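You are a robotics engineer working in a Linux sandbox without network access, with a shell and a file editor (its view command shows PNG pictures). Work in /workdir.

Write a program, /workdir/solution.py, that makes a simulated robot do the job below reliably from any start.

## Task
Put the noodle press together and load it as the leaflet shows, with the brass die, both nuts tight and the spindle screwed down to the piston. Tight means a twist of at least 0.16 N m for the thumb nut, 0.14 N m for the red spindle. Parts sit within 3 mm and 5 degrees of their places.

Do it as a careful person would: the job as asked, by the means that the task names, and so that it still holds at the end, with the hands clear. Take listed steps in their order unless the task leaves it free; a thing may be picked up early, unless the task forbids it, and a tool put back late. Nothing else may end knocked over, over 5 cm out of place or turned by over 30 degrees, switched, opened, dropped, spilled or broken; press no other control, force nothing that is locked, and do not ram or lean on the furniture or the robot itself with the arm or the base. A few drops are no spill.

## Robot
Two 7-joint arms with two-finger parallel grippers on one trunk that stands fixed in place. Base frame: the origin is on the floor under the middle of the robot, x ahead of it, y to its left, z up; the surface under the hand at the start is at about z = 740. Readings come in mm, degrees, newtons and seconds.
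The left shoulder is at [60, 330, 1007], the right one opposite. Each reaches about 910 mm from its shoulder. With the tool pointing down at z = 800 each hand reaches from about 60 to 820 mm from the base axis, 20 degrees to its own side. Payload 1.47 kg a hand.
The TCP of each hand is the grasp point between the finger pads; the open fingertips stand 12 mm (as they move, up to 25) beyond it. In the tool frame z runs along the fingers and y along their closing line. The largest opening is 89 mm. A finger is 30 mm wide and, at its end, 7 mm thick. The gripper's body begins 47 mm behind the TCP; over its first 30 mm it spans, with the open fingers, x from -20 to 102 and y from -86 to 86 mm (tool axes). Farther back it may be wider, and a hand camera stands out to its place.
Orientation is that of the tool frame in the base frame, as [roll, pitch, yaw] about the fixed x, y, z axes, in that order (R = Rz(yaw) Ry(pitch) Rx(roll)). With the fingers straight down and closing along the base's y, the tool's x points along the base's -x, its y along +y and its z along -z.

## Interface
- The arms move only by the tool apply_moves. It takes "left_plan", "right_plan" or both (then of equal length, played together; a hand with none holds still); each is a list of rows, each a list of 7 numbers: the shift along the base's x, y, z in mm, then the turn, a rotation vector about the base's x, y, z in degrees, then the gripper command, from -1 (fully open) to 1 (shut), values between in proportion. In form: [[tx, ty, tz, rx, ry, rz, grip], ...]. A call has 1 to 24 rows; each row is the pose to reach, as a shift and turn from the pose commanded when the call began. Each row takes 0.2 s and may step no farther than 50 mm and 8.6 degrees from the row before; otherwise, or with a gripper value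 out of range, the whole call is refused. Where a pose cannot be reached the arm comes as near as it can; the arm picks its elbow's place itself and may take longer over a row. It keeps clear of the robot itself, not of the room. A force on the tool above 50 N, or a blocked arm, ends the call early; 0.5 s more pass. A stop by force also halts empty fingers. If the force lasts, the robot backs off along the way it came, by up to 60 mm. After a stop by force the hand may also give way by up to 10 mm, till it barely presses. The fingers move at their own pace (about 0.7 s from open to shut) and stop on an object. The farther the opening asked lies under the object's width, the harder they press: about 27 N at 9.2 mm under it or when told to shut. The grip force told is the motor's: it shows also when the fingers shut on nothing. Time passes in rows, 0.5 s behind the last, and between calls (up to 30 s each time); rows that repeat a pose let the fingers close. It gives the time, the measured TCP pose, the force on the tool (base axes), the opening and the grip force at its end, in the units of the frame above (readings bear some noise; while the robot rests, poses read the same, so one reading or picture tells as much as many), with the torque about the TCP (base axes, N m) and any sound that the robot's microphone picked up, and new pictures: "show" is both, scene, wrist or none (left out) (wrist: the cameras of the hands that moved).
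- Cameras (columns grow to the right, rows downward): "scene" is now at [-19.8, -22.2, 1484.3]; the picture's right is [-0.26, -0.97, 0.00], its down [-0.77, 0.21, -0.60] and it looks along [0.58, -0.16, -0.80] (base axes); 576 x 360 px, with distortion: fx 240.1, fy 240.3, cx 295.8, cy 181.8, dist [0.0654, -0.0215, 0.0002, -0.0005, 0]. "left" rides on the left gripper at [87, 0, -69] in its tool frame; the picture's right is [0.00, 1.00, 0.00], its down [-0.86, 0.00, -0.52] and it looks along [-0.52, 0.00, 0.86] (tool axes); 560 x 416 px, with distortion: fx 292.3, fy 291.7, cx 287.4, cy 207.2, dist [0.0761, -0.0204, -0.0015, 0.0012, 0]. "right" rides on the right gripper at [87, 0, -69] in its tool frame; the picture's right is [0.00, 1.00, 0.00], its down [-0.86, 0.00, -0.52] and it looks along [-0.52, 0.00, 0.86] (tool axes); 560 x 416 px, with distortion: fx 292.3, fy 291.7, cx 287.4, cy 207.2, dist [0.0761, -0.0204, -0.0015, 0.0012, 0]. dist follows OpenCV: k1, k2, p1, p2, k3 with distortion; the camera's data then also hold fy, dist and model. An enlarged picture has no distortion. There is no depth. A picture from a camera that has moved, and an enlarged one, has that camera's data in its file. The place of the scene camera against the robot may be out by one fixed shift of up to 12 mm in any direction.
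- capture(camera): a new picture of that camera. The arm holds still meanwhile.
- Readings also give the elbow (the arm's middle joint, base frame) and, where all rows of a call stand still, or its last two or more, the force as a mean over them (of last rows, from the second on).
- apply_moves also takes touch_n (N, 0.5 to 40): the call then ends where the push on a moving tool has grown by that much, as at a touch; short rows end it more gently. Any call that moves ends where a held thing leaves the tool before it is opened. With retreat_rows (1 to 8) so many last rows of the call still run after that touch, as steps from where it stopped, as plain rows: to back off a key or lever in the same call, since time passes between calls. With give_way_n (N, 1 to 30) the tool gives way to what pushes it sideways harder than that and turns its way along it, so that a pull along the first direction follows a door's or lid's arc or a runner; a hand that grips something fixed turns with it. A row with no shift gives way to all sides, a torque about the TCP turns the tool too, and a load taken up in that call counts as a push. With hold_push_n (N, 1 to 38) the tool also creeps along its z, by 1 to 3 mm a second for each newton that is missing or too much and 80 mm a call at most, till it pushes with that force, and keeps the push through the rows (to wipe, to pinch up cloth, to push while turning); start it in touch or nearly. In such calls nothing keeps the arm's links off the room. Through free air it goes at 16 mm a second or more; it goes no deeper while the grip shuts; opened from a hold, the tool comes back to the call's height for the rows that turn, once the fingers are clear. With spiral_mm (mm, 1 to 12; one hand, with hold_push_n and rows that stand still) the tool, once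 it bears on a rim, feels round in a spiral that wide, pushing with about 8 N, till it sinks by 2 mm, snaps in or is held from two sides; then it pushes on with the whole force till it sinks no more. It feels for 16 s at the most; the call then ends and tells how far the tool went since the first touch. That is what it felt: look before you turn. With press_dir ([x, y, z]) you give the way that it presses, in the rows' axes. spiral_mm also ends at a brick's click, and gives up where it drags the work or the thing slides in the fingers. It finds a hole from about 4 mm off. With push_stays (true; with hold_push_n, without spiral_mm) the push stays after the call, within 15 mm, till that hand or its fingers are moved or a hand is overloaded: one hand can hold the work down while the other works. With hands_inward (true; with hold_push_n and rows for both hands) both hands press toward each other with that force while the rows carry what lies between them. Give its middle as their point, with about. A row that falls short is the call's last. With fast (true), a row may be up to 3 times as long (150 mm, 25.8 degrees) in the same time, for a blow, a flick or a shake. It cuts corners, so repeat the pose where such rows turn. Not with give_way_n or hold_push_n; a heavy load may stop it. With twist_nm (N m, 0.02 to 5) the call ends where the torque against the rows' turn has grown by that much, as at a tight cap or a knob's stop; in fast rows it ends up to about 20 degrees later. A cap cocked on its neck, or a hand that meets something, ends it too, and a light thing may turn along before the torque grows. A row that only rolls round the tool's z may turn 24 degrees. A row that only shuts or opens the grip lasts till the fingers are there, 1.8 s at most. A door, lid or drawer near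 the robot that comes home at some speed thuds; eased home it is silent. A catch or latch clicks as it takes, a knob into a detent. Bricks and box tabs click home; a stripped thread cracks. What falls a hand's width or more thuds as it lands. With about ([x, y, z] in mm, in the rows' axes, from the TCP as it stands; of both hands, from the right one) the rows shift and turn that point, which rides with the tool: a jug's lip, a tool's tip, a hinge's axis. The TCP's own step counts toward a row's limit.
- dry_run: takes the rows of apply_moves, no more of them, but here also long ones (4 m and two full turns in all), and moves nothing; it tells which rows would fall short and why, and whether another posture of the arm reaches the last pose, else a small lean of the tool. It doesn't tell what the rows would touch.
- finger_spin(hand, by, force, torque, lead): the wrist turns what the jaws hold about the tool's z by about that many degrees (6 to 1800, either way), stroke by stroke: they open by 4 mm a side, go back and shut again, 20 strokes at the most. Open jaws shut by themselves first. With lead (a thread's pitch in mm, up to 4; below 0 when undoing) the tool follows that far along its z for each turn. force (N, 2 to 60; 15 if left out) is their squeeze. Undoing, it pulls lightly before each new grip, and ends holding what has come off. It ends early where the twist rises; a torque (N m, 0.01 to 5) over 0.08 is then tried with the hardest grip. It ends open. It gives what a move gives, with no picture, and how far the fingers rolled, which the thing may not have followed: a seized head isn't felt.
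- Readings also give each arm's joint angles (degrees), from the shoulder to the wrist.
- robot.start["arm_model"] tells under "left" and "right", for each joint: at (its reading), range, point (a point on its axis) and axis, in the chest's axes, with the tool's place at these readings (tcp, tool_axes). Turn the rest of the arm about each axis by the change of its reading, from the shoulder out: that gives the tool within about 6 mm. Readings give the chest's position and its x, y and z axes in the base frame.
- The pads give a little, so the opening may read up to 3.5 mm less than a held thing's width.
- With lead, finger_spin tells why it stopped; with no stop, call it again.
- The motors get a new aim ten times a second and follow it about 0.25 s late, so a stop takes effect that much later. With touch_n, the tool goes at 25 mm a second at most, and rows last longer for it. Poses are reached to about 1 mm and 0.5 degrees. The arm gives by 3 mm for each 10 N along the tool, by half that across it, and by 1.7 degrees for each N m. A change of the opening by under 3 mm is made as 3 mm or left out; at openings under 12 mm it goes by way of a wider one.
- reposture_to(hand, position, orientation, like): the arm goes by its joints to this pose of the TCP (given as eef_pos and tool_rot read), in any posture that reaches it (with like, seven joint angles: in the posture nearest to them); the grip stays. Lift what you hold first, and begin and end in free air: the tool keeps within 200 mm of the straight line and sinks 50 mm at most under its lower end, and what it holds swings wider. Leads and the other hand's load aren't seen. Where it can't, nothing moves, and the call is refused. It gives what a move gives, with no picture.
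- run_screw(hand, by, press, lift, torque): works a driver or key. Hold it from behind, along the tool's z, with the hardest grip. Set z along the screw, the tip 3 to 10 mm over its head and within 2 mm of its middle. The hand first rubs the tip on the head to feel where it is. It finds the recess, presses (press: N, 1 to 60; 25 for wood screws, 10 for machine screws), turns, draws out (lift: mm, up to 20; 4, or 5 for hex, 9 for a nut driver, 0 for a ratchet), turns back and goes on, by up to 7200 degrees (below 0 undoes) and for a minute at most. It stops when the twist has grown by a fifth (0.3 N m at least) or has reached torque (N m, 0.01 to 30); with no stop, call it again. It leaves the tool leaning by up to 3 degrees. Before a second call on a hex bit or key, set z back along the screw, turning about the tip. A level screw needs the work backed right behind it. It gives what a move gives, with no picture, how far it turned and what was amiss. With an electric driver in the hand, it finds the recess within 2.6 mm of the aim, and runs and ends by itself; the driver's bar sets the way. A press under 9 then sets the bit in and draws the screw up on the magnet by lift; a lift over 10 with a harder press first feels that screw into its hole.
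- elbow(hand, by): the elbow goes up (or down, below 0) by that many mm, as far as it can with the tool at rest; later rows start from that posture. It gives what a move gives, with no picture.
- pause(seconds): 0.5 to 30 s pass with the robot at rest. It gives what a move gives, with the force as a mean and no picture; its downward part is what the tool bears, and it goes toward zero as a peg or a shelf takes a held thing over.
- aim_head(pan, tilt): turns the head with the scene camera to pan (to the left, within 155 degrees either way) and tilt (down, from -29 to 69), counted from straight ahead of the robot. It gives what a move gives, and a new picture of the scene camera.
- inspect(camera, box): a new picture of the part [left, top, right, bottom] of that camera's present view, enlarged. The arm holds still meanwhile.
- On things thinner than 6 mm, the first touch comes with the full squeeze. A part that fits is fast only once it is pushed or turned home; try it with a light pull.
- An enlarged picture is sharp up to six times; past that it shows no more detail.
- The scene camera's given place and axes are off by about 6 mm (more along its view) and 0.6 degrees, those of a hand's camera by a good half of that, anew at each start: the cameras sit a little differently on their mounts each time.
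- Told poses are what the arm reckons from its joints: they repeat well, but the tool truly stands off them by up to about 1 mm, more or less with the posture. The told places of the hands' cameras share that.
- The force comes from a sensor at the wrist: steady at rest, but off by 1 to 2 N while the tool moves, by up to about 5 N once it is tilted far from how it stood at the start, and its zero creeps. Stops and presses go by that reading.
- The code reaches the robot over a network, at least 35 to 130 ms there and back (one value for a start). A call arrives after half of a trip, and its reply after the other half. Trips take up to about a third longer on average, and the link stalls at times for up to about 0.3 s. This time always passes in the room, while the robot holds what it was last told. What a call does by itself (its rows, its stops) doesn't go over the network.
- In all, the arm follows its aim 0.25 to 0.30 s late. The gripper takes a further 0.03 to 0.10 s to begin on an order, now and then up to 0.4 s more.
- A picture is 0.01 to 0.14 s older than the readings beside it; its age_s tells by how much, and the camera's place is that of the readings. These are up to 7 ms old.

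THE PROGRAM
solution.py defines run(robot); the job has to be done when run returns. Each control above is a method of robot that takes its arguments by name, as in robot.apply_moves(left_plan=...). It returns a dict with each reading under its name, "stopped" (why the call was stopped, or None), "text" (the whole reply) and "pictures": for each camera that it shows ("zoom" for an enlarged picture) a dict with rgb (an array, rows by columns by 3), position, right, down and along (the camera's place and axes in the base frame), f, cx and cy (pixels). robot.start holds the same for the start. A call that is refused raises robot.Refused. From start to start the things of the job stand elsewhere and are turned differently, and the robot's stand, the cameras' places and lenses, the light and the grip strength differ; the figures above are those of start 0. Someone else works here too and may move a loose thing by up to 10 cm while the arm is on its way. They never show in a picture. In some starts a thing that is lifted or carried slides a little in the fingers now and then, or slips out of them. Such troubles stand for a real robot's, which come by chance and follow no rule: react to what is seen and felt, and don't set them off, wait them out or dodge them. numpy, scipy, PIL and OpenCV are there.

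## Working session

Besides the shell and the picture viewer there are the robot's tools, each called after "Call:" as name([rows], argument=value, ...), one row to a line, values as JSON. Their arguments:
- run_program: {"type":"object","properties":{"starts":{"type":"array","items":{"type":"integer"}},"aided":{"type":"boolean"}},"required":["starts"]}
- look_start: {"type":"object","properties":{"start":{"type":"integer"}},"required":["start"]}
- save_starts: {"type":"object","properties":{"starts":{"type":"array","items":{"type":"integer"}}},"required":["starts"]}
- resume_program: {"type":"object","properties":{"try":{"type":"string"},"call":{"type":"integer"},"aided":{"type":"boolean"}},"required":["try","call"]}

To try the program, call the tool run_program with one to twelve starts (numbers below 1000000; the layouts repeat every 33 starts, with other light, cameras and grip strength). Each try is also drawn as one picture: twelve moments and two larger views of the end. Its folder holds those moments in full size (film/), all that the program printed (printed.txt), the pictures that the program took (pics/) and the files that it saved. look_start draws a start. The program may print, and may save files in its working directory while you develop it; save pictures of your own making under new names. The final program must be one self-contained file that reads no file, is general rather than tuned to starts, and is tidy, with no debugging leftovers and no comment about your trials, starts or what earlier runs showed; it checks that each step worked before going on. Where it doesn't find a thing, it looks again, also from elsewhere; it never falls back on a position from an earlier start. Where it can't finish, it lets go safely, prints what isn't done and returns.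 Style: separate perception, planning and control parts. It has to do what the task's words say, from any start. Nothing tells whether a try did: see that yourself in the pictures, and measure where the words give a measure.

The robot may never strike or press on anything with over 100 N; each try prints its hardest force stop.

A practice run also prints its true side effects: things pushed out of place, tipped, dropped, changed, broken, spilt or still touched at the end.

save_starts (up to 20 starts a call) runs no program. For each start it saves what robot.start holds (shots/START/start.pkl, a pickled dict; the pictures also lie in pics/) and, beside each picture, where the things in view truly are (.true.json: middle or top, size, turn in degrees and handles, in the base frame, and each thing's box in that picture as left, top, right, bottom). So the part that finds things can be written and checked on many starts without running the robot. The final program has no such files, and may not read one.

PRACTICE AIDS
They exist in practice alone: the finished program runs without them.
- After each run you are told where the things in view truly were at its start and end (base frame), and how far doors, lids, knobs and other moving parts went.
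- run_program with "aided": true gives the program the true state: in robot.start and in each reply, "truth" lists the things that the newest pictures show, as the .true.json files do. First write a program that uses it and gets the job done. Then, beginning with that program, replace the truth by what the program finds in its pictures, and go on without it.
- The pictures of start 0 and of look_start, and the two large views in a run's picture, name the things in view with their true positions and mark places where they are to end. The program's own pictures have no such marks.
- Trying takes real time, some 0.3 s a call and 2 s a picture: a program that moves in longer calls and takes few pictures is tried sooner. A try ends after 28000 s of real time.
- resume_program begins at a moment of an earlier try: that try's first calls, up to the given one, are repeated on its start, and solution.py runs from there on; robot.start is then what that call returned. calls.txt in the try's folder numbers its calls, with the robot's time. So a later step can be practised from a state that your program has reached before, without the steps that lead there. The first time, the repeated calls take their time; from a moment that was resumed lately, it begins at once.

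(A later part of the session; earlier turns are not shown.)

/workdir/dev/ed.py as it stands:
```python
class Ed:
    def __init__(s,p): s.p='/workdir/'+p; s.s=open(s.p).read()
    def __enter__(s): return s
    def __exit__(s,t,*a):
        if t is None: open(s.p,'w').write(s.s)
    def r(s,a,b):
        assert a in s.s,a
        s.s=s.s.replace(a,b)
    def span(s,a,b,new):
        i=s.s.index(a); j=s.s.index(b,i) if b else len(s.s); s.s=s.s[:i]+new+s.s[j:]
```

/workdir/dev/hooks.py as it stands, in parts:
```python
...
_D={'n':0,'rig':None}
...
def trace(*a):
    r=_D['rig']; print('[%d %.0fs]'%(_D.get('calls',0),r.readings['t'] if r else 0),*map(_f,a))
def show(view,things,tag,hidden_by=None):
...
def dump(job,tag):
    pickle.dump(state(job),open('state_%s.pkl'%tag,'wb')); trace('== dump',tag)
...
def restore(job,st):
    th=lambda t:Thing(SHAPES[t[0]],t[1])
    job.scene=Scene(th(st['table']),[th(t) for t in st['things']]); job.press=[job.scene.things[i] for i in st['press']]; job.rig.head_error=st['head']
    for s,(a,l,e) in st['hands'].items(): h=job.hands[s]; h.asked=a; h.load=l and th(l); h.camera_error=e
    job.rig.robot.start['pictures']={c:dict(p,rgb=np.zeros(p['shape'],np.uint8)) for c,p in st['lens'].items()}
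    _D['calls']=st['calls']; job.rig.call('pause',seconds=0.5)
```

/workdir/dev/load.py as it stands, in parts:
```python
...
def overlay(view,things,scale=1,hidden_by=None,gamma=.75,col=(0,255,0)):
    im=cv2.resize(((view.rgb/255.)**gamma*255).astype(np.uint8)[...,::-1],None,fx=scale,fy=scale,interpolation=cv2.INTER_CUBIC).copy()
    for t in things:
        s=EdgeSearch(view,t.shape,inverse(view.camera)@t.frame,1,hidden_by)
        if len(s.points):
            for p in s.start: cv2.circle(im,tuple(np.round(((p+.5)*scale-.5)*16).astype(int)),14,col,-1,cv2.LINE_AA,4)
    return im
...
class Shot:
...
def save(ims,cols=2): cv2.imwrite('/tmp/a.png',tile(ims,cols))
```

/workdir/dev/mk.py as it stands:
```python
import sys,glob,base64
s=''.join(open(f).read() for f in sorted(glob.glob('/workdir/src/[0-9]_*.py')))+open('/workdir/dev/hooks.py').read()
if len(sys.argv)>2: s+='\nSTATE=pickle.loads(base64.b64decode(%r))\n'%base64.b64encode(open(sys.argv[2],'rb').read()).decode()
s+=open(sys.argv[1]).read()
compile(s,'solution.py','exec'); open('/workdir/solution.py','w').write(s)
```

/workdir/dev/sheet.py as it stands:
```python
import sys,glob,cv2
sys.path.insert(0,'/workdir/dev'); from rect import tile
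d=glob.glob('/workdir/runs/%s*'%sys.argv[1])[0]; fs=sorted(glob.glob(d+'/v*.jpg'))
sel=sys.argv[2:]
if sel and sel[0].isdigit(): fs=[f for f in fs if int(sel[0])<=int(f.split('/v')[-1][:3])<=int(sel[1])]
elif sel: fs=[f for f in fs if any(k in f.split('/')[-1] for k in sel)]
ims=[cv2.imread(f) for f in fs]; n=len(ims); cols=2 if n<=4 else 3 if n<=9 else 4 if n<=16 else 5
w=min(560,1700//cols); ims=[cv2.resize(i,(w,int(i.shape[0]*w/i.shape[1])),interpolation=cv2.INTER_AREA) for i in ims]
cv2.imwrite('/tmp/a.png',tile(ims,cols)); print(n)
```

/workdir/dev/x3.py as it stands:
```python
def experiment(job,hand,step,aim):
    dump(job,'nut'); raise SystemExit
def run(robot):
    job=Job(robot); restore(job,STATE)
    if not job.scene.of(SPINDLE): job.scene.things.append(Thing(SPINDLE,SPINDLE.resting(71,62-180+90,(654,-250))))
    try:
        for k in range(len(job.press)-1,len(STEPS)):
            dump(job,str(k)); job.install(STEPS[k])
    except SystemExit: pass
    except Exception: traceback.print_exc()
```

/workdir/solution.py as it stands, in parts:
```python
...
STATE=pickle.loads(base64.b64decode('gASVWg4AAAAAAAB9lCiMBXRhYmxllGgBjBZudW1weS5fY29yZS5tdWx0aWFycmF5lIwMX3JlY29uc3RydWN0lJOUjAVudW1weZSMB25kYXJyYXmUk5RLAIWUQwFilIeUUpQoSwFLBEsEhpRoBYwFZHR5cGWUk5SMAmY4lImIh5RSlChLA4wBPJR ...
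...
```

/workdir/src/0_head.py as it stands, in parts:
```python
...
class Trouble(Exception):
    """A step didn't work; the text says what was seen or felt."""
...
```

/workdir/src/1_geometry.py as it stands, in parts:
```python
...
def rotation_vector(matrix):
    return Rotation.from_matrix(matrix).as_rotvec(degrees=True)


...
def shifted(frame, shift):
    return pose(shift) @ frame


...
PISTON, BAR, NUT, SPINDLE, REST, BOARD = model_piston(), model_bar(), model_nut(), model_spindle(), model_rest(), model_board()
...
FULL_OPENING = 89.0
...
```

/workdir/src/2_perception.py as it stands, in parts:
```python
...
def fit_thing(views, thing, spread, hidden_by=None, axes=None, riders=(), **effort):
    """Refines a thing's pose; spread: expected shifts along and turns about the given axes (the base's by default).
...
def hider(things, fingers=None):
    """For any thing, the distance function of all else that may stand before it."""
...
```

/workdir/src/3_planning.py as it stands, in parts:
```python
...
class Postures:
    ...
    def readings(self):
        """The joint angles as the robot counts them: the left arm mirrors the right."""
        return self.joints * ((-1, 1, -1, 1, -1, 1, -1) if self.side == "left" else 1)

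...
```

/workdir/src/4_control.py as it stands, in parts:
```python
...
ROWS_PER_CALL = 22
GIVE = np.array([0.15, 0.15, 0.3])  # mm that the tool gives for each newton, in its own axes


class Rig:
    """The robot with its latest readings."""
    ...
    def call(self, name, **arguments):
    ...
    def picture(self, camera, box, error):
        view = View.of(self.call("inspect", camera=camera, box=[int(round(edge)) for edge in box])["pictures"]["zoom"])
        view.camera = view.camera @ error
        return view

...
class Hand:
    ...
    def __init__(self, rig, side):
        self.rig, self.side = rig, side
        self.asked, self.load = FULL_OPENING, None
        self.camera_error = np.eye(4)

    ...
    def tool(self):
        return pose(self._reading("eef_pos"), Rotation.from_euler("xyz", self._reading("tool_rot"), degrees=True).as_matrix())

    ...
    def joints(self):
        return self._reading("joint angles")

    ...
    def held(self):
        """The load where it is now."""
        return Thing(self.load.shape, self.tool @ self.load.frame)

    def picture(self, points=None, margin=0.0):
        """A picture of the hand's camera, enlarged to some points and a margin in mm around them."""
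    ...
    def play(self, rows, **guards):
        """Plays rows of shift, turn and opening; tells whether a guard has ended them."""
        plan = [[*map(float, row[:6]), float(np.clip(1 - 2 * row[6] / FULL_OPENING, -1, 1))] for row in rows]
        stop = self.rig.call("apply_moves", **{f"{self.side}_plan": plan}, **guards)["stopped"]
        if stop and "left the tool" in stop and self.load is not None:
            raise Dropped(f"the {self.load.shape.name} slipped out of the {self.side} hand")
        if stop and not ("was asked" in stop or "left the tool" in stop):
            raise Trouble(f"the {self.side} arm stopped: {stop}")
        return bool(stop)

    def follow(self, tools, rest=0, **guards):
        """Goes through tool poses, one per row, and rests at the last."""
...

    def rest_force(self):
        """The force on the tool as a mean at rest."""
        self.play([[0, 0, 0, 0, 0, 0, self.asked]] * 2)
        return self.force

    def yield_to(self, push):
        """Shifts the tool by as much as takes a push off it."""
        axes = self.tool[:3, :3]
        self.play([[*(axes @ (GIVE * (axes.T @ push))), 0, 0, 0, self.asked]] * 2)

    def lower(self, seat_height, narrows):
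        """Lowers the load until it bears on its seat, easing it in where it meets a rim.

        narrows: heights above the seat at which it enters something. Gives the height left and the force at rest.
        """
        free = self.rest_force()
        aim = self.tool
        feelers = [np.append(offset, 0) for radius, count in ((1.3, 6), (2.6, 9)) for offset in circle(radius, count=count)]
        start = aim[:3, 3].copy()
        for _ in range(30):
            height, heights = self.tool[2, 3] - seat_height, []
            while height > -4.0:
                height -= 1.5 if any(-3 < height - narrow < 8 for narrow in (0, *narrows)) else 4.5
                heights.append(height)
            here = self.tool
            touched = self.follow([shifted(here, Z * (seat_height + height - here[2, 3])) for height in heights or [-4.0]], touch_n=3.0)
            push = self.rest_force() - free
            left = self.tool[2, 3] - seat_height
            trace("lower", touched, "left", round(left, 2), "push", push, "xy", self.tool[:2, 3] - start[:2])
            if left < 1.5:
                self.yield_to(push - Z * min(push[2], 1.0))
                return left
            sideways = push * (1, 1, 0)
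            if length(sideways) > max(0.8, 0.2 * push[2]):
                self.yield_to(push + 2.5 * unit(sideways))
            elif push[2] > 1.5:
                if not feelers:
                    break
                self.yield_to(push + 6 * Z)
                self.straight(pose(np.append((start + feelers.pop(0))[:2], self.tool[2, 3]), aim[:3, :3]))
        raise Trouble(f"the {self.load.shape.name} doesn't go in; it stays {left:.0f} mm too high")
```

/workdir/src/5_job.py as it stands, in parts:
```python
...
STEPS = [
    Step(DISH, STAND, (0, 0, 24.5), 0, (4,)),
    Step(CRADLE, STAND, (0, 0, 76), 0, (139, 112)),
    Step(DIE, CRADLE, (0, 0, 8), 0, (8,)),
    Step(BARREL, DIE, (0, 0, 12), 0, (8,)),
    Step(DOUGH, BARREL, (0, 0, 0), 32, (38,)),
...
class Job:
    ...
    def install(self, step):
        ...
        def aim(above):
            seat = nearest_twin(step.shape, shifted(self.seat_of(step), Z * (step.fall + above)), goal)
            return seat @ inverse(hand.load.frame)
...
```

Call:
resume_program(try="015_start2", call=123)

```text
start 2: the program ran to its end; ended at 384 s after 98 calls; force stops 0; side effects: press piston is still touched; picture: runs/017_start2/film.png
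truly, at the start (base frame, mm): noodle press stand middle [438.0, 118.0, 847.0], turned -88.0 degrees; noodle dish middle [374.0, 312.0, 759.0], turned 36.0 degrees; wooden cradle middle [554.0, 432.0, 748.0], turned 163.0 degrees; brass die middle [339.0, 453.0, 750.0], turned 48.0 degrees; steel barrel middle [610.0, -70.0, 775.0], turned 127.0 degrees; rice dough middle [372.0, -166.0, 769.0], turned -141.0 degrees; piston middle [565.0, 114.0, 757.0], turned 43.0 degrees; cross bar middle [496.0, -150.0, 749.0], turned -85.0 degrees; thumb nut middle [331.0, 42.0, 748.0], turned 12.0 degrees; thumb nut middle [759.0, -64.0, 748.0], turned 71.0 degrees; red spindle middle [650.0, -250.0, 756.0], turned 62.0 degrees; dough board middle [387.0, -114.0, 742.0], turned -74.0 degrees; spindle rest middle [601.0, -165.0, 755.0], turned -86.0 degrees
truly, at the end (base frame, mm): noodle press stand middle [438.0, 118.0, 847.0], turned -88.0 degrees; noodle dish middle [437.0, 119.0, 783.0], turned -10.0 degrees; wooden cradle middle [438.0, 118.0, 824.0], turned 92.0 degrees; brass die middle [439.0, 119.0, 834.0], turned -23.0 degrees; steel barrel middle [439.0, 118.0, 872.0], turned 143.0 degrees; rice dough middle [438.0, 118.0, 864.0], turned -107.0 degrees; piston middle [439.0, 118.0, 909.0], turned 46.0 degrees; cross bar middle [496.0, -150.0, 749.0], turned -85.0 degrees; thumb nut middle [331.0, 42.0, 748.0], turned 12.0 degrees; thumb nut middle [759.0, -64.0, 748.0], turned 71.0 degrees; red spindle middle [650.0, -250.0, 756.0], turned 62.0 degrees; dough board middle [387.0, -114.0, 742.0], turned -74.0 degrees; spindle rest middle [601.0, -165.0, 755.0], turned -86.0 degrees; noodle press leaflet middle [793.0, 372.0, 873.0], turned -87.0 degrees
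.18 -0.31 -0.23] -0.16 0.44
[163 317s] lower True left 8.30 push [-0.3  0.1 -1.8] xy [0.  0.1]
[165 319s] lower True left 6.80 push [0.  0.1 0.1] xy [0.5 0. ]
[167 322s] lower True left 6.40 push [-0.4  0.1 -0.1] xy [0.2 0.1]
[169 324s] lower True left 6.30 push [-0.2  0.1  0.3] xy [0.3 0. ]
[171 326s] lower True left 6.00 push [-0.6  0.2 -0.5] xy [0.3 0. ]
[173 329s] lower True left 5.90 push [-0.1  0.1  0.1] xy [0.2 0. ]
[175 331s] lower True left 5.80 push [-0.2  0.   0. ] xy [0.3 0. ]
[177 333s] lower True left 5.80 push [-0.1  0.1  0.2] xy [0. 0.]
[179 336s] lower True left 5.60 push [ 0.1 -0.1  0. ] xy [0.1 0. ]
[181 338s] lower True left 5.50 push [-0.2 -0.1 -0.1] xy [0.2 0. ]
[183 340s] lower True left 5.10 push [ 0.3  0.  -0.4] xy [-0.6  0.2]
[185 342s] lower True left 4.90 push [-0.2  0.  -0.3] xy [-0.6  0.2]
[187 345s] lower True left 4.80 push [ 0.   0.3 -0.4] xy [-0.4  0.2]
[189 347s] lower True left 4.70 push [ 0.   0.1 -0.2] xy [-0.2  0.2]
[191 349s] lower True left 4.70 push [-0.1  0.  -0.1] xy [0.2 0. ]
[193 352s] lower True left 4.50 push [-0.2  0.  -0.2] xy [0.4 0. ]
[195 354s] lower True left 4.30 push [-0.4  0.1 -0.4] xy [0.4 0.1]
[197 356s] lower True left 4.20 push [-0.2  0.1 -0.4] xy [0.4 0. ]
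[199 358s] lower True left 4.10 push [0.2 0.2 0.1] xy [0. 0.]
[201 361s] lower True left 3.90 push [0.  0.2 0.1] xy [0.1 0.2]
[203 363s] lower True left 3.80 push [-0.1  0.2  0.1] xy [0.2 0.2]
[205 365s] lower True left 3.70 push [-0.2  0.2  0.3] xy [0.3 0.2]
[207 368s] lower True left 3.50 push [ 0.   0.1 -0.1] xy [-0.2  0.2]
[209 370s] lower True left 3.40 push [0.2 0.  0. ] xy [0.  0.2]
[211 372s] lower True left 3.30 push [-0.2 -0.1 -0.2] xy [0.3 0.1]
[213 375s] lower True left 3.20 push [-0.1 -0.1 -0.1] xy [0.4 0.1]
[215 377s] lower True left 2.90 push [-0.1  0.1 -0.1] xy [-0.1  0.1]
[217 379s] lower True left 2.90 push [-0.3  0.1  0.2] xy [0. 0.]
[219 382s] lower True left 2.60 push [-0.2  0.1  0.1] xy [ 0.1 -0.1]
[221 384s] lower True left 2.40 push [-0.3  0.1  0. ] xy [ 0.3 -0.1]
Traceback (most recent call last):
  File "solution.py", line 1783, in run
    dump(job,str(k)); job.install(STEPS[k])
                      ~~~~~~~~~~~^^^^^^^^^^
  File "solution.py", line 1703, in install
    left = hand.lower(aim(0)[2, 3], step.narrows)
  File "solution.py", line 1470, in lower
    raise Trouble(f"the {self.load.shape.name} doesn't go in; it stays {left:.0f} mm too high")
<run_path>.Trouble: the piston doesn't go in; it stays 2 mm too high
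```

```bash
cd /workdir && head -18 runs/017_start2/printed.txt; python3 dev/sheet.py 017
```

```text
[124 247s] == dump 4
[124 247s] direct 3.13 left (0, 0, 0)
[129 261s] look dough [(([-1.4 ,  1.16, -0.22]), 0.78, 1.52, 0.52, 8.8)]
[134 269s] closed dough 33.50 3.2 force [-0.4 -0.3  1.7]
[138 278s] load [1.08 0.03 3.65] [-0.08  0.24 -0.  ] 0.85
[139 278s] press [1.   0.77 0.09] 0.12 0.46
[144 287s] lower False left -3.98 push [ 0.2 -0.1 -0.1] xy [ 0.3 -0.2]
[148 292s] press [-0.32  0.06 -0.18] 0.20 0.47
[148 292s] placed dough [0.26 0.13 0.3 ] 0.16 0.81
[148 292s] == dump 5
[148 292s] direct 2.41 left (0, 0, 0)
[150 297s] look piston [(([-0.61,  0.1 ,  0.84]), 0.82, 2.22, 0.75, 0.0)]
[154 304s] closed piston 17.60 28.0 force [-0.3  0.3  0.3]
[157 309s] load [-0.1   0.35  0.39] [ 0.02  0.44 -0.  ] 0.78
[158 309s] press [ 0.18 -0.31 -0.23] -0.16 0.44
[163 317s] lower True left 8.30 push [-0.3  0.1 -1.8] xy [0.  0.1]
[165 319s] lower True left 6.80 push [0.  0.1 0.1] xy [0.5 0. ]
[167 322s] lower True left 6.40 push [-0.4  0.1 -0.1] xy [0.2 0.1]
8
```

View /tmp/a.png

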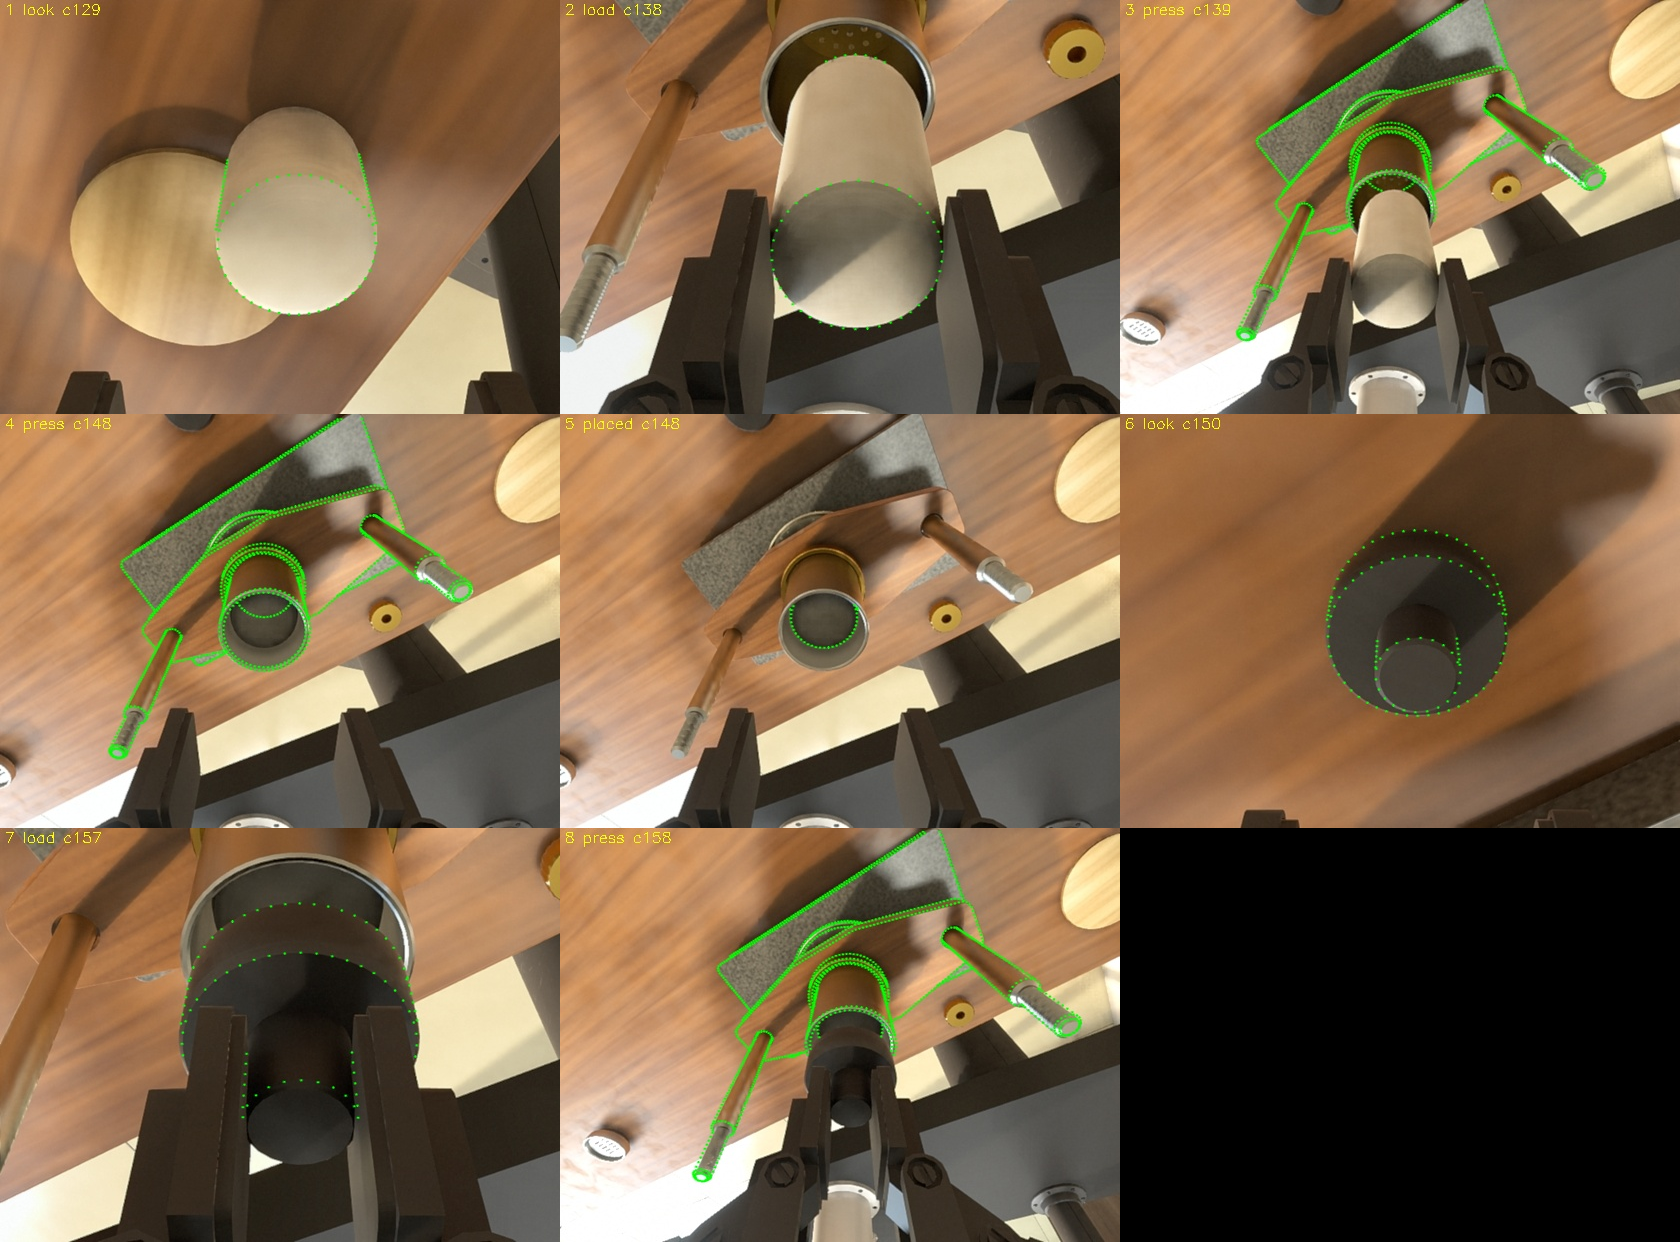

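```bash
cd /workdir && cat > dev/x2.py <<'E'
def run(robot):
    rig=Rig(robot); h=rig.hands['left']; h.asked=0; r=rig.call('pause',seconds=.5)
    z0=h.tool[2,3]; f0=h.force; trace(z0,f0)
    r=rig.call('apply_moves',left_plan=[[0,0,-1.5*k,0,0,0,1] for k in (1,2,3)],touch_n=3); print(r['text'][:420].replace('\n',' | ')); print([k for k in r if 'left' not in k and 'right' not in k])
    for k in range(5):
        h.play([[0,0,-1.5,0,0,0,0]]*3); trace(h.tool[2,3]-z0,h.force-f0,h.torque)
    r=rig.call('apply_moves',left_plan=[[0,0,0,0,0,0,1]]*10,hold_push_n=6,press_dir=[0,0,-1]); print(r['text'][:420].replace('\n',' | ')); trace(h.tool[2,3]-z0,h.force-f0,h.torque,r['stopped'])
    r=rig.call('apply_moves',left_plan=[[0,0,0,0,0,0,1]]*10,hold_push_n=10,press_dir=[0,0,-1],spiral_mm=2); print(r['text'][:420].replace('\n',' | ')); trace(h.tool[2,3]-z0,h.force-f0,h.torque,r['stopped'])
E
python3 dev/mk.py dev/x2.py; sed -n 160,165p runs/017_start2/calls.txt
```

```text
160 312.5 s apply_moves
161 313.5 s apply_moves
162 316.2 s apply_moves
163 317.2 s apply_moves
164 318.4 s apply_moves
165 319.4 s apply_moves
```

Call:
resume_program(try="017_start2", call=163)

```text
start 2: the program ran to its end; ended at 333 s after 9 calls; force stops 0; side effects: press barrel is still touched; press piston is still touched; picture: runs/018_start2/film.png
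truly, at the start (base frame, mm): noodle press stand middle [438.0, 118.0, 847.0], turned -88.0 degrees; noodle dish middle [374.0, 312.0, 759.0], turned 36.0 degrees; wooden cradle middle [554.0, 432.0, 748.0], turned 163.0 degrees; brass die middle [339.0, 453.0, 750.0], turned 48.0 degrees; steel barrel middle [610.0, -70.0, 775.0], turned 127.0 degrees; rice dough middle [372.0, -166.0, 769.0], turned -141.0 degrees; piston middle [565.0, 114.0, 757.0], turned 43.0 degrees; cross bar middle [496.0, -150.0, 749.0], turned -85.0 degrees; thumb nut middle [331.0, 42.0, 748.0], turned 12.0 degrees; thumb nut middle [759.0, -64.0, 748.0], turned 71.0 degrees; red spindle middle [650.0, -250.0, 756.0], turned 62.0 degrees; dough board middle [387.0, -114.0, 742.0], turned -74.0 degrees; spindle rest middle [601.0, -165.0, 755.0], turned -86.0 degrees
truly, at the end (base frame, mm): noodle press stand middle [438.0, 118.0, 847.0], turned -88.0 degrees; noodle dish middle [437.0, 119.0, 783.0], turned -10.0 degrees; wooden cradle middle [438.0, 118.0, 824.0], turned 92.0 degrees; brass die middle [439.0, 119.0, 834.0], turned -23.0 degrees; steel barrel middle [439.0, 118.0, 873.0], turned 144.0 degrees; piston middle [440.0, 118.0, 902.0], turned 46.0 degrees; cross bar middle [496.0, -150.0, 749.0], turned -85.0 degrees; thumb nut middle [331.0, 42.0, 748.0], turned 12.0 degrees; thumb nut middle [759.0, -64.0, 748.0], turned 71.0 degrees; red spindle middle [650.0, -250.0, 756.0], turned 62.0 degrees; dough board middle [387.0, -114.0, 742.0], turned -74.0 degrees; spindle rest middle [601.0, -165.0, 755.0], turned -86.0 degrees; noodle press leaflet middle [793.0, 372.0, 873.0], turned -87.0 degrees
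[1 318s] 946.40 [-0.5  0.  -1.6]
t: 319.9 | left_eef_pos: [440.3, 117.5, 944.1] | left_tool_rot: [-179.7, 0.2, -28.1] | left_ft_force: [-0.6, 0.1, 0.1] | left_torque: [-0.01, -0.12, 0.01] | left_grip_width: 17.6 | left_gripper_force: 28.0 | left_joint angles: [40.0, -4.9, -10.4, 126.2, -1.4, 58.9, 2.3] | left_elbow: [85.9, 320.0, 1303.2] | right_eef_pos: [430.1, -300.3, 1230.0] | right_tool_rot: [179.8, 0.0, 4.8] | right_ft_force: [-1.1, 0.3, 0.0] | right_torque: [-0.04, -
['stopped', 'text', 't', 'chest position', 'chest axes', 'head pan, tilt', 'pictures']
[3 321s] -2.30 [-0.3  0.4  4.3] [ 0.   -0.08 -0.01]
[4 322s] -2.90 [-0.6  0.9  5.9] [-0.02 -0.04  0.  ]
[5 324s] -3.90 [-0.6  0.8  6.6] [ 0.01 -0.06  0.01]
[6 325s] -5.60 [-0.8  1.2  6.6] [-0.03 -0.05  0.  ]
[7 326s] -7.20 [-0.5  1.2  6.6] [-0.04 -0.02  0.  ]
t: 328.8 | left_eef_pos: [440.1, 117.5, 937.6] | left_tool_rot: [-179.7, 0.2, -28.1] | left_ft_force: [-1.1, 1.4, 5.4] | left_mean force: [-1.05, 1.29, 5.12] | left_torque: [0.0, -0.01, 0.0] | left_grip_width: 17.6 | left_gripper_force: 28.0 | left_joint angles: [39.9, -4.5, -10.4, 126.9, -1.3, 57.7, 2.2] | left_elbow: [88.1, 319.0, 1303.0] | right_eef_pos: [430.0, -300.2, 1230.0] | right_tool_rot: [179.8, 0.0, 4.8] | right_ft_force: [-1.0,
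[8 329s] -8.80 [-0.6  1.4  7. ] [ 0.   -0.01  0.  ] None
[9 332s] STOP apply_moves stopped in row 10 (left hand): it sank and bears again, or is held from two sides; the commanded pose is now the measured one
t: 332.5 | left_eef_pos: [440.5, 117.9, 931.5] | left_tool_rot: [-179.8, 1.0, -28.1] | left_ft_force: [-0.5, 0.1, 2.0] | left_mean force: [-1.34, 1.29, 7.71] | left_torque: [-0.05, -0.06, 0.0] | left_grip_width: 17.6 | left_gripper_force: 27.7 | left_joint angles: [39.7, -3.5, -10.3, 126.7, -0.9, 57.7, 1.8] | left_elbow: [92.2, 315.9, 1303.0] | right_eef_pos: [430.1, -300.3, 1230.0] | right_tool_rot: [179.8, 0.0, 4.8] | right_ft_force: [-1.
[9 332s] -14.90 [0.  0.1 3.6] [-0.05 -0.06  0.  ] stopped in row 10 (left hand): it sank and bears again, or is held from two sides; the commanded pose is now the measured one
```

```bash
cd /workdir && python3 - <<'E'
import sys; sys.path.insert(0,'dev')
from ed import Ed
with Ed('src/4_control.py') as e:
    e.r("""GIVE = np.array([0.15, 0.15, 0.3])  # mm that the tool gives for each newton, in its own axes
""","""GIVE = np.array([0.15, 0.15, 0.3])  # mm that the tool gives for each newton, in its own axes
TWIST_GIVE = 1.7  # degrees for each N m
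""")
    e.r("""("was asked" in stop or "left the tool" in stop)""","""("was asked" in stop or "left the tool" in stop or "spiral_mm" in guards)""")
    e.span("    def rest_force(self):",None,'''    def rest_force(self):
        """The force on the tool as a mean at rest."""
        self.play([[0, 0, 0, 0, 0, 0, self.asked]] * 2)
        return self.force

    def tare(self):
        """Takes the present force and torque as those of a free tool."""
        self.free = self.rest_force(), self.torque

    @property
    def push(self):
        return self.force - self.free[0]

    @property
    def twist(self):
        return self.torque - self.free[1]

    def give_way(self, down_force, sideways=1.0):
        """Shifts and turns the tool so that it presses down with a force, and is relieved of what pushes it aside."""
        axes = self.tool[:3, :3]
        shift = axes @ (GIVE * (axes.T @ (self.push * (sideways, sideways, 1) - down_force * Z)))
        self.play([[*shift, 0, 0, sideways * TWIST_GIVE * self.twist[2], self.asked]] * 2)

    def feel_down(self, seat_height, narrows=()):
        """Sinks until the load touches something; it goes slowly at the narrows, given as heights above the seat."""
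        here, heights = self.tool, [self.tool[2, 3] - seat_height]
        while heights[-1] > -3.0:
            heights.append(heights[-1] - (1.5 if any(-3 < heights[-1] - narrow < 8 for narrow in (0, *narrows)) else 4.5))
        return self.follow([shifted(here, Z * (height - heights[0])) for height in heights[1:] or heights], touch_n=3.0)

    def ease_down(self, seat_height, hardest):
        """Presses the load on while giving way to the side; tells whether it has come loose or home."""
        heights = [self.tool[2, 3]]
        while len(heights) < 25:
            wanted = min(max(self.push[2], 0) + 6.0, hardest(heights[-1] - seat_height))
            self.give_way(wanted, 1.6)
            heights.append(self.tool[2, 3])
            trace("   ease", round(heights[-1] - seat_height, 1), self.push, self.twist)
            if heights[-1] < seat_height + 0.6 or (heights[0] - heights[-1] > 2 and self.push[2] < 2):
                return True
            if len(heights) > 4 and heights[-4] - heights[-1] < 0.25 and self.push[2] > wanted - 2.5:
                break
        return False

    def spiral_in(self):
        """Feels round for the hole under the load; tells whether it sank."""
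        self.give_way(1.0)
        start = self.tool[2, 3]
        self.play([[0, 0, 0, 0, 0, 0, self.asked]] * 2, hold_push_n=9.0, press_dir=[0, 0, -1], spiral_mm=3.5)
        trace("   spiral", self.tool[2, 3] - start, self.rig.readings["stopped"])
        return self.tool[2, 3] < start - 1.8

    def lower(self, seat_height, narrows, snug=0.0):
        """Lowers the load until it bears on its seat; snug is the last stretch over which it needs a firm push."""
        self.tare()
        for _ in range(8):
            self.feel_down(seat_height, narrows)
            left = self.tool[2, 3] - seat_height
            trace("lower left", round(left, 2))
            if left > 0.8:
                loose = self.ease_down(seat_height, lambda height: 36.0 if height < snug else 10.0)
                left = self.tool[2, 3] - seat_height
                if left > 2.0 and not (loose or self.spiral_in()):
                    break
                self.give_way(0.5)
            if left <= 2.0:
                return
        self.give_way(0.0)
        raise Trouble(f"the {self.load.shape.name} doesn't go in; it stays {left:.0f} mm too high")
''')
    e.r("        self.asked, self.load = FULL_OPENING, None\n","        self.asked, self.load, self.free = FULL_OPENING, None, None\n")
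with Ed('src/5_job.py') as e:
    e.r("left = hand.lower(aim(0)[2, 3], step.narrows)","hand.lower(aim(0)[2, 3], step.narrows, 13.0 if step.shape is PISTON else 0.0)")
E
python3 dev/mk.py dev/x3.py runs/017_start2/state_5.pkl; grep -n "dump 5" runs/017_start2/printed.txt; sed -n 146,149p runs/017_start2/calls.txt
```

```text
10:[148 292s] == dump 5
146 289.7 s apply_moves
147 291.5 s apply_moves
148 291.6 s inspect
149 297.0 s apply_moves
```

Call:
resume_program(try="017_start2", call=148)

```text
start 2: the program ran to its end; ended at 402 s after 63 calls; force stops 0; side effects: none; picture: runs/019_start2/film.png
truly, at the start (base frame, mm): noodle press stand middle [438.0, 118.0, 847.0], turned -88.0 degrees; noodle dish middle [374.0, 312.0, 759.0], turned 36.0 degrees; wooden cradle middle [554.0, 432.0, 748.0], turned 163.0 degrees; brass die middle [339.0, 453.0, 750.0], turned 48.0 degrees; steel barrel middle [610.0, -70.0, 775.0], turned 127.0 degrees; rice dough middle [372.0, -166.0, 769.0], turned -141.0 degrees; piston middle [565.0, 114.0, 757.0], turned 43.0 degrees; cross bar middle [496.0, -150.0, 749.0], turned -85.0 degrees; thumb nut middle [331.0, 42.0, 748.0], turned 12.0 degrees; thumb nut middle [759.0, -64.0, 748.0], turned 71.0 degrees; red spindle middle [650.0, -250.0, 756.0], turned 62.0 degrees; dough board middle [387.0, -114.0, 742.0], turned -74.0 degrees; spindle rest middle [601.0, -165.0, 755.0], turned -86.0 degrees
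truly, at the end (base frame, mm): noodle press stand middle [438.0, 118.0, 847.0], turned -88.0 degrees; noodle dish middle [437.0, 119.0, 783.0], turned -10.0 degrees; wooden cradle middle [438.0, 118.0, 824.0], turned 92.0 degrees; brass die middle [438.0, 119.0, 834.0], turned -23.0 degrees; steel barrel middle [438.0, 118.0, 873.0], turned 144.0 degrees; piston middle [439.0, 118.0, 907.0], turned 46.0 degrees; cross bar middle [437.0, 118.0, 936.0], turned -88.0 degrees; thumb nut middle [329.0, 46.0, 748.0], turned 10.0 degrees; thumb nut middle [759.0, -64.0, 748.0], turned 71.0 degrees; red spindle middle [650.0, -250.0, 756.0], turned 62.0 degrees; dough board middle [387.0, -114.0, 742.0], turned -74.0 degrees; spindle rest middle [601.0, -165.0, 755.0], turned -86.0 degrees
[ 0.32,  0.15, -0.39]), 0.74, 1.72, 0.67, 0.0)]
[180 342s] closed cross bar 28.10 28.3 force [-0.9  0.6  1.3]
[184 349s] load [-1.16 -0.63  2.48] [ 0.03  0.01 -0.24] 0.67
[185 349s] press [ 0.18 -0.37 -0.  ] -0.05 0.49
[189 355s] lower left 28.59
[190 356s]    ease 27.00 [ 0.1  0.2 -0.1] [ 0.    0.   -0.02]
[191 357s]    ease 25.50 [ 0.   0.2 -0.4] [-0.02 -0.01 -0.01]
[193 361s] lower left 2.69
[194 362s]    ease 2.60 [0.1 1.1 4.3] [ 0.19 -0.03  0.02]
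[195 363s]    ease 2.60 [-1.7  1.6  7.8] [ 0.07  0.03 -0.04]
[196 364s]    ease 2.60 [-0.3  1.8  8.7] [ 0.09  0.01 -0.05]
[197 365s]    ease 2.60 [ 0.2 -0.2  8.3] [ 0.12 -0.03 -0.01]
[199 383s]    spiral -2.00 None
[201 385s] lower left 0.59
[204 388s] press [-0.08  1.21 -0.61] -0.06 0.35
[204 388s] placed cross bar [-0.31  1.33  0.73] 0.75 0.67
[204 388s] == dump 7
[204 388s] direct 2.75 left (0, 0, 0)
[206 394s] look thumb nut [(([-0.76,  0.33, -0.05]), 0.85, 2.18, 0.62, 0.0)]
[210 401s] closed thumb nut 29.90 27.7 force [-0.4  0.2  0.2]
[211 402s] STOP apply_moves stopped in row 4 (left hand): the held thing left the tool; the commanded pose is now the measured one
Traceback (most recent call last):
  File "solution.py", line 1812, in run
    dump(job,str(k)); job.install(STEPS[k])
                      ~~~~~~~~~~~^^^^^^^^^^
  File "solution.py", line 1720, in install
    hand, goal = self.fetch(thing, shifted(self.seat_of(step), Z * step.fall), rise)
                 ~~~~~~~~~~^^^^^^^^^^^^^^^^^^^^^^^^^^^^^^^^^^^^^^^^^^^^^^^^^^^^^^^^^
  File "solution.py", line 1680, in fetch
    return self.pick(thing, direct[0]), direct[0].frames[1]
           ~~~~~~~~~^^^^^^^^^^^^^^^^^^
  File "solution.py", line 1635, in pick
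    hand.straight(shifted(hand.tool, Z * LIFT), 10)
    ~~~~~~~~~~~~~^^^^^^^^^^^^^^^^^^^^^^^^^^^^^^^^^^
  File "solution.py", line 1398, in straight
    return self.follow([pose(start[:3, 3] + shift * k / count, rotation(vector * k / count) @ start[:3, :3])
           ~~~~~~~~~~~^^^^^^^^^^^^^^^^^^^^^^^^^^^^^^^^^^^^^^^^^^^^^^^^^^^^^^^^^^^^^^^^^^^^^^^^^^^^^^^^^^^^^^
  File "solution.py", line 1388, in follow
    if self.play(rows, **guards):
       ~~~~~~~~~^^^^^^^^^^^^^^^^
  File "solution.py", line 1377, in play
    raise Dropped(f"the {self.load.shape.name} slipped out of the {self.side} hand")
<run_path>.Dropped: the thumb nut slipped out of the left hand
```

```bash
cd /workdir && head -24 runs/019_start2/printed.txt; python3 dev/sheet.py 019 4 12
```

```text
[149 293s] == dump 5
[149 293s] direct 2.41 left (0, 0, 0)
[151 297s] look piston [(([-0.62, -0.05,  0.9 ]), 0.82, 2.22, 0.73, 0.0)]
[155 304s] closed piston 17.60 27.7 force [-0.1  0.2  0.4]
[158 310s] load [-0.71 -0.2   0.41] [ 0.01  0.67 -0.  ] 0.80
[159 310s] press [ 0.1  -0.17 -0.14] -0.19 0.44
[163 316s] lower left 8.35
[164 317s]    ease 8.00 [ 0.4 -0.6  0.3] [0. 0. 0.]
[165 318s]    ease 8.00 [-0.6  0.3  3.7] [0.05 0.07 0.  ]
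[166 319s]    ease 6.10 [-0.1  0.4  4. ] [0.04 0.01 0.01]
[167 320s]    ease 4.90 [-0.9  0.7  4.9] [0.02 0.   0.  ]
[168 322s]    ease 2.70 [-0.8 -1.   4. ] [ 0.03 -0.03 -0.01]
[169 323s]    ease 1.50 [0.2 0.2 4.4] [ 0.02 -0.03  0.  ]
[170 324s]    ease -0.10 [-0.3  0.9  5.7] [0.05 0.   0.01]
[174 328s] press [-0.1   0.13 -0.03] 0.19 0.47
[174 328s] placed piston [-0.04  0.04  0.03] 0.56 0.69
[174 328s] == dump 6
[174 328s] direct 2.88 left (0, 0, 0)
[176 335s] look cross bar [(([ 0.32,  0.15, -0.39]), 0.74, 1.72, 0.67, 0.0)]
[180 342s] closed cross bar 28.10 28.3 force [-0.9  0.6  1.3]
[184 349s] load [-1.16 -0.63  2.48] [ 0.03  0.01 -0.24] 0.67
[185 349s] press [ 0.18 -0.37 -0.  ] -0.05 0.49
[189 355s] lower left 28.59
[190 356s]    ease 27.00 [ 0.1  0.2 -0.1] [ 0.    0.   -0.02]
8
```

View /tmp/a.png

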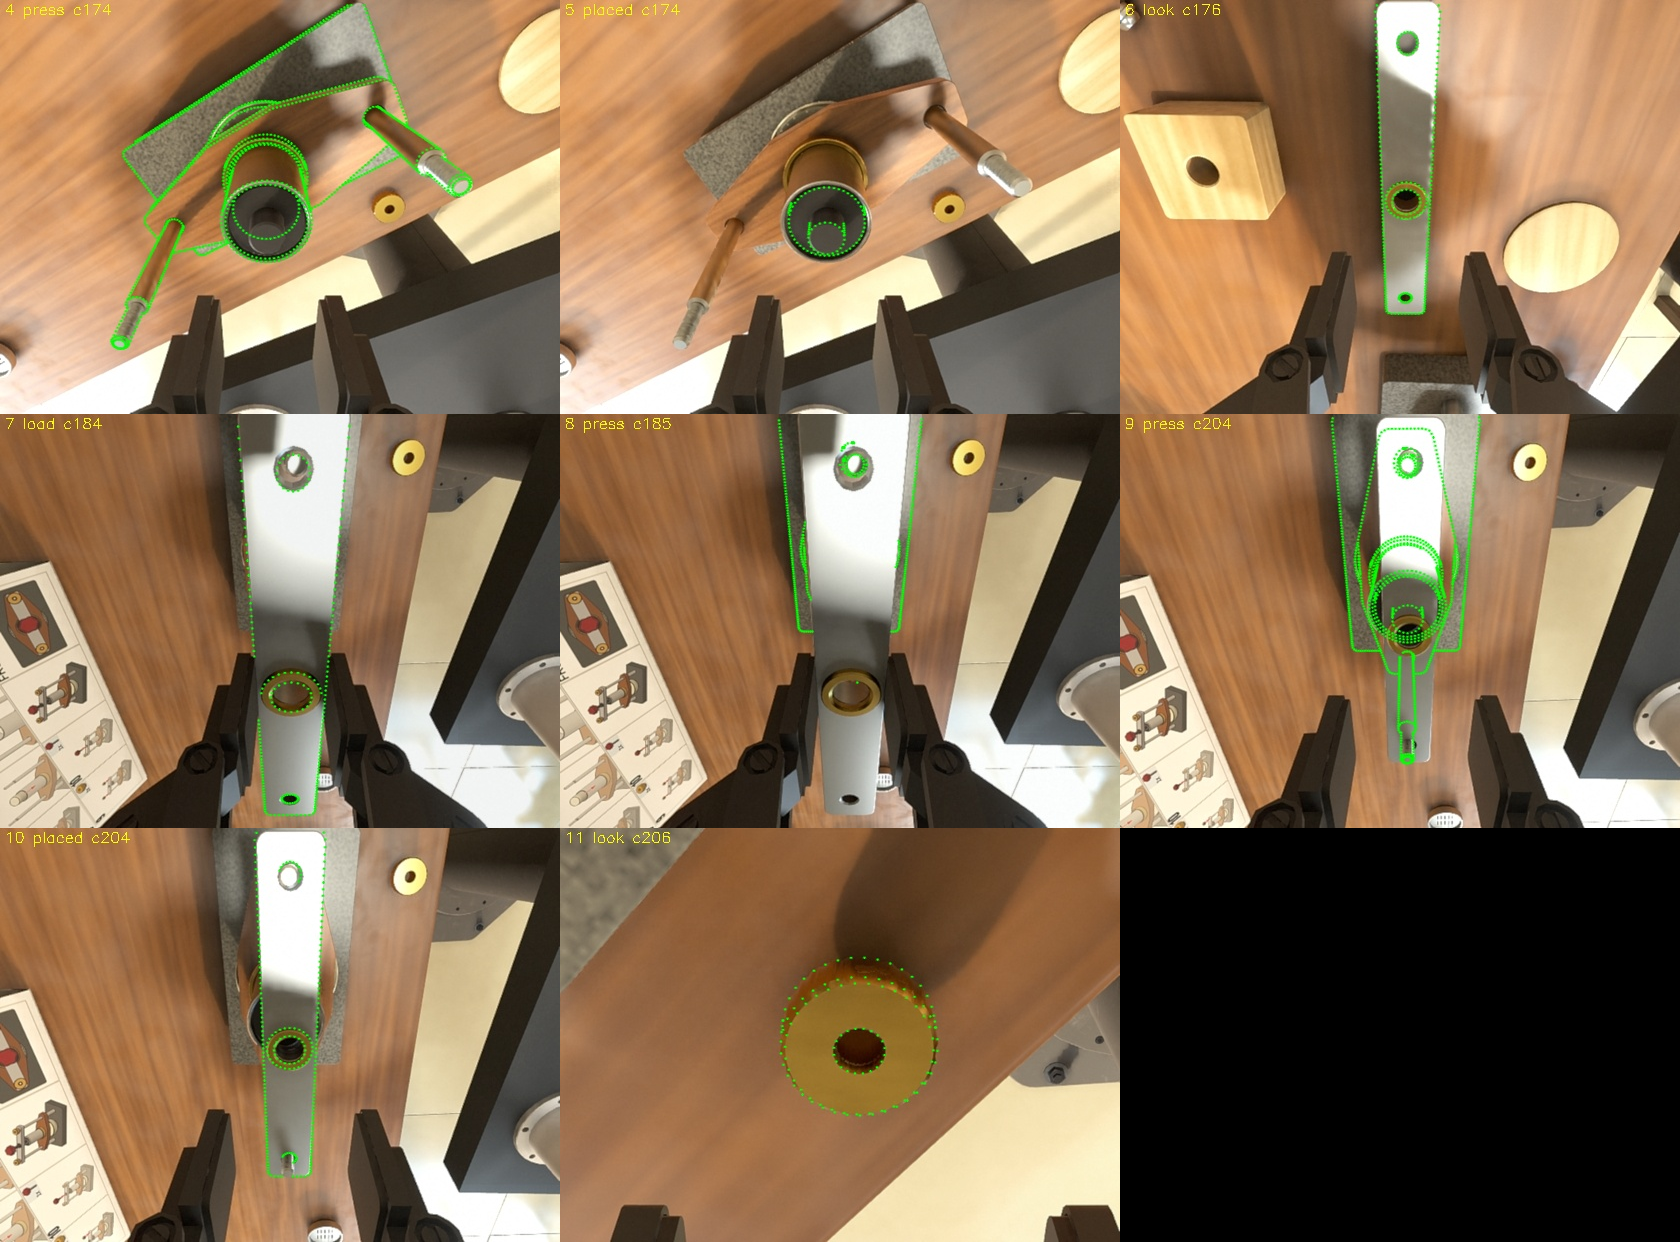

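```bash
cd /workdir && cat > /tmp/t.py <<'E'
exec(open('/workdir/dev/load.py').read())
s=Shot('019',7); ims=[]
for sp,reach in (((2,1,2,1,3,1),7),((4,1,5,1,5,1),10)):
    t0=time.time(); f=fit_thing([s.view],s.held,sp,hider([],s.fingers),s.tool[:3,:3],reach=reach); print(s.tool[:3,:3].T@(f.centre-s.held.centre),f.score,s.tool[:3,:3].T@rotation_vector(f.frame[:3,:3]@s.held.frame[:3,:3].T),time.time()-t0)
    ims.append(overlay(s.view,[f],2.4,s.fingers)[:,480:900])
print(s.tool,s.held.frame,s.press[0].frame)
save(ims)
E
python3 /tmp/t.py
cat > dev/x4.py <<'E'
def experiment(job,hand,step,aim):
    dump(job,'nut'); seat=aim(-step.fall)[2,3]; rig=job.rig
    def st(tag): trace(tag,'left %.2f'%(hand.tool[2,3]-seat),hand.push,hand.twist,'q7',hand.joints[6],hand.opening)
    hand.tare(); st('free'); hand.feel_down(seat,(13,)); st('touch'); hand.give_way(5); st('press'); hand.give_way(5,1.6); st('press'); hand.give_way(5,1.6); st('press')
    for k in range(4):
        hand.play([[0,0,0,0,0,-20*j,0] for j in (1,2,2)],hold_push_n=4); st('turn')
    hand.play([[0,0,3,0,0,0,0]]*2); st('pull'); hand.give_way(2); st('back')
    for k in range(3):
        r=rig.call('finger_spin',hand=hand.side,by=720,lead=1.25,force=25); print([l for l in r['text'].split('\n') if not l.startswith(('left_','right_','chest','head'))]); st('spin')
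    show(hand.picture(hand.held.skin,15),[],'x')
    raise SystemExit
def run(robot):
    job=Job(robot); restore(job,STATE); _D['calls']=212
    try: job.install(STEPS[7])
    except SystemExit: pass
    except Exception: traceback.print_exc()
E
python3 dev/mk.py dev/x4.py runs/019_start2/state_7.pkl; tail -3 runs/019_start2/calls.txt
```

```text
[-1.16 -0.63  2.48] 0.6713598966598511 [ 0.03  0.01 -0.24] 0.09907245635986328
[-1.26 -0.62  2.62] 0.6762619614601135 [ 0.03 -0.05 -0.24] 0.09276914596557617
[[  0.03  -1.     0.   439.1 ]
 [ -1.    -0.03  -0.   117.6 ]
 [  0.    -0.    -1.   998.6 ]
 [  0.     0.     0.     1.  ]] [[  0.03   1.    -0.01 439.13]
 [ -1.     0.03   0.   117.71]
 [  0.     0.01   1.   968.4 ]
 [  0.     0.     0.     1.  ]] [[ -0.04  -1.     0.   438.62]
 [  1.    -0.04   0.   118.49]
 [  0.     0.     1.   739.54]
 [  0.     0.     0.     1.  ]]
209 399.4 s apply_moves
210 400.9 s apply_moves
211 402.2 s apply_moves
```

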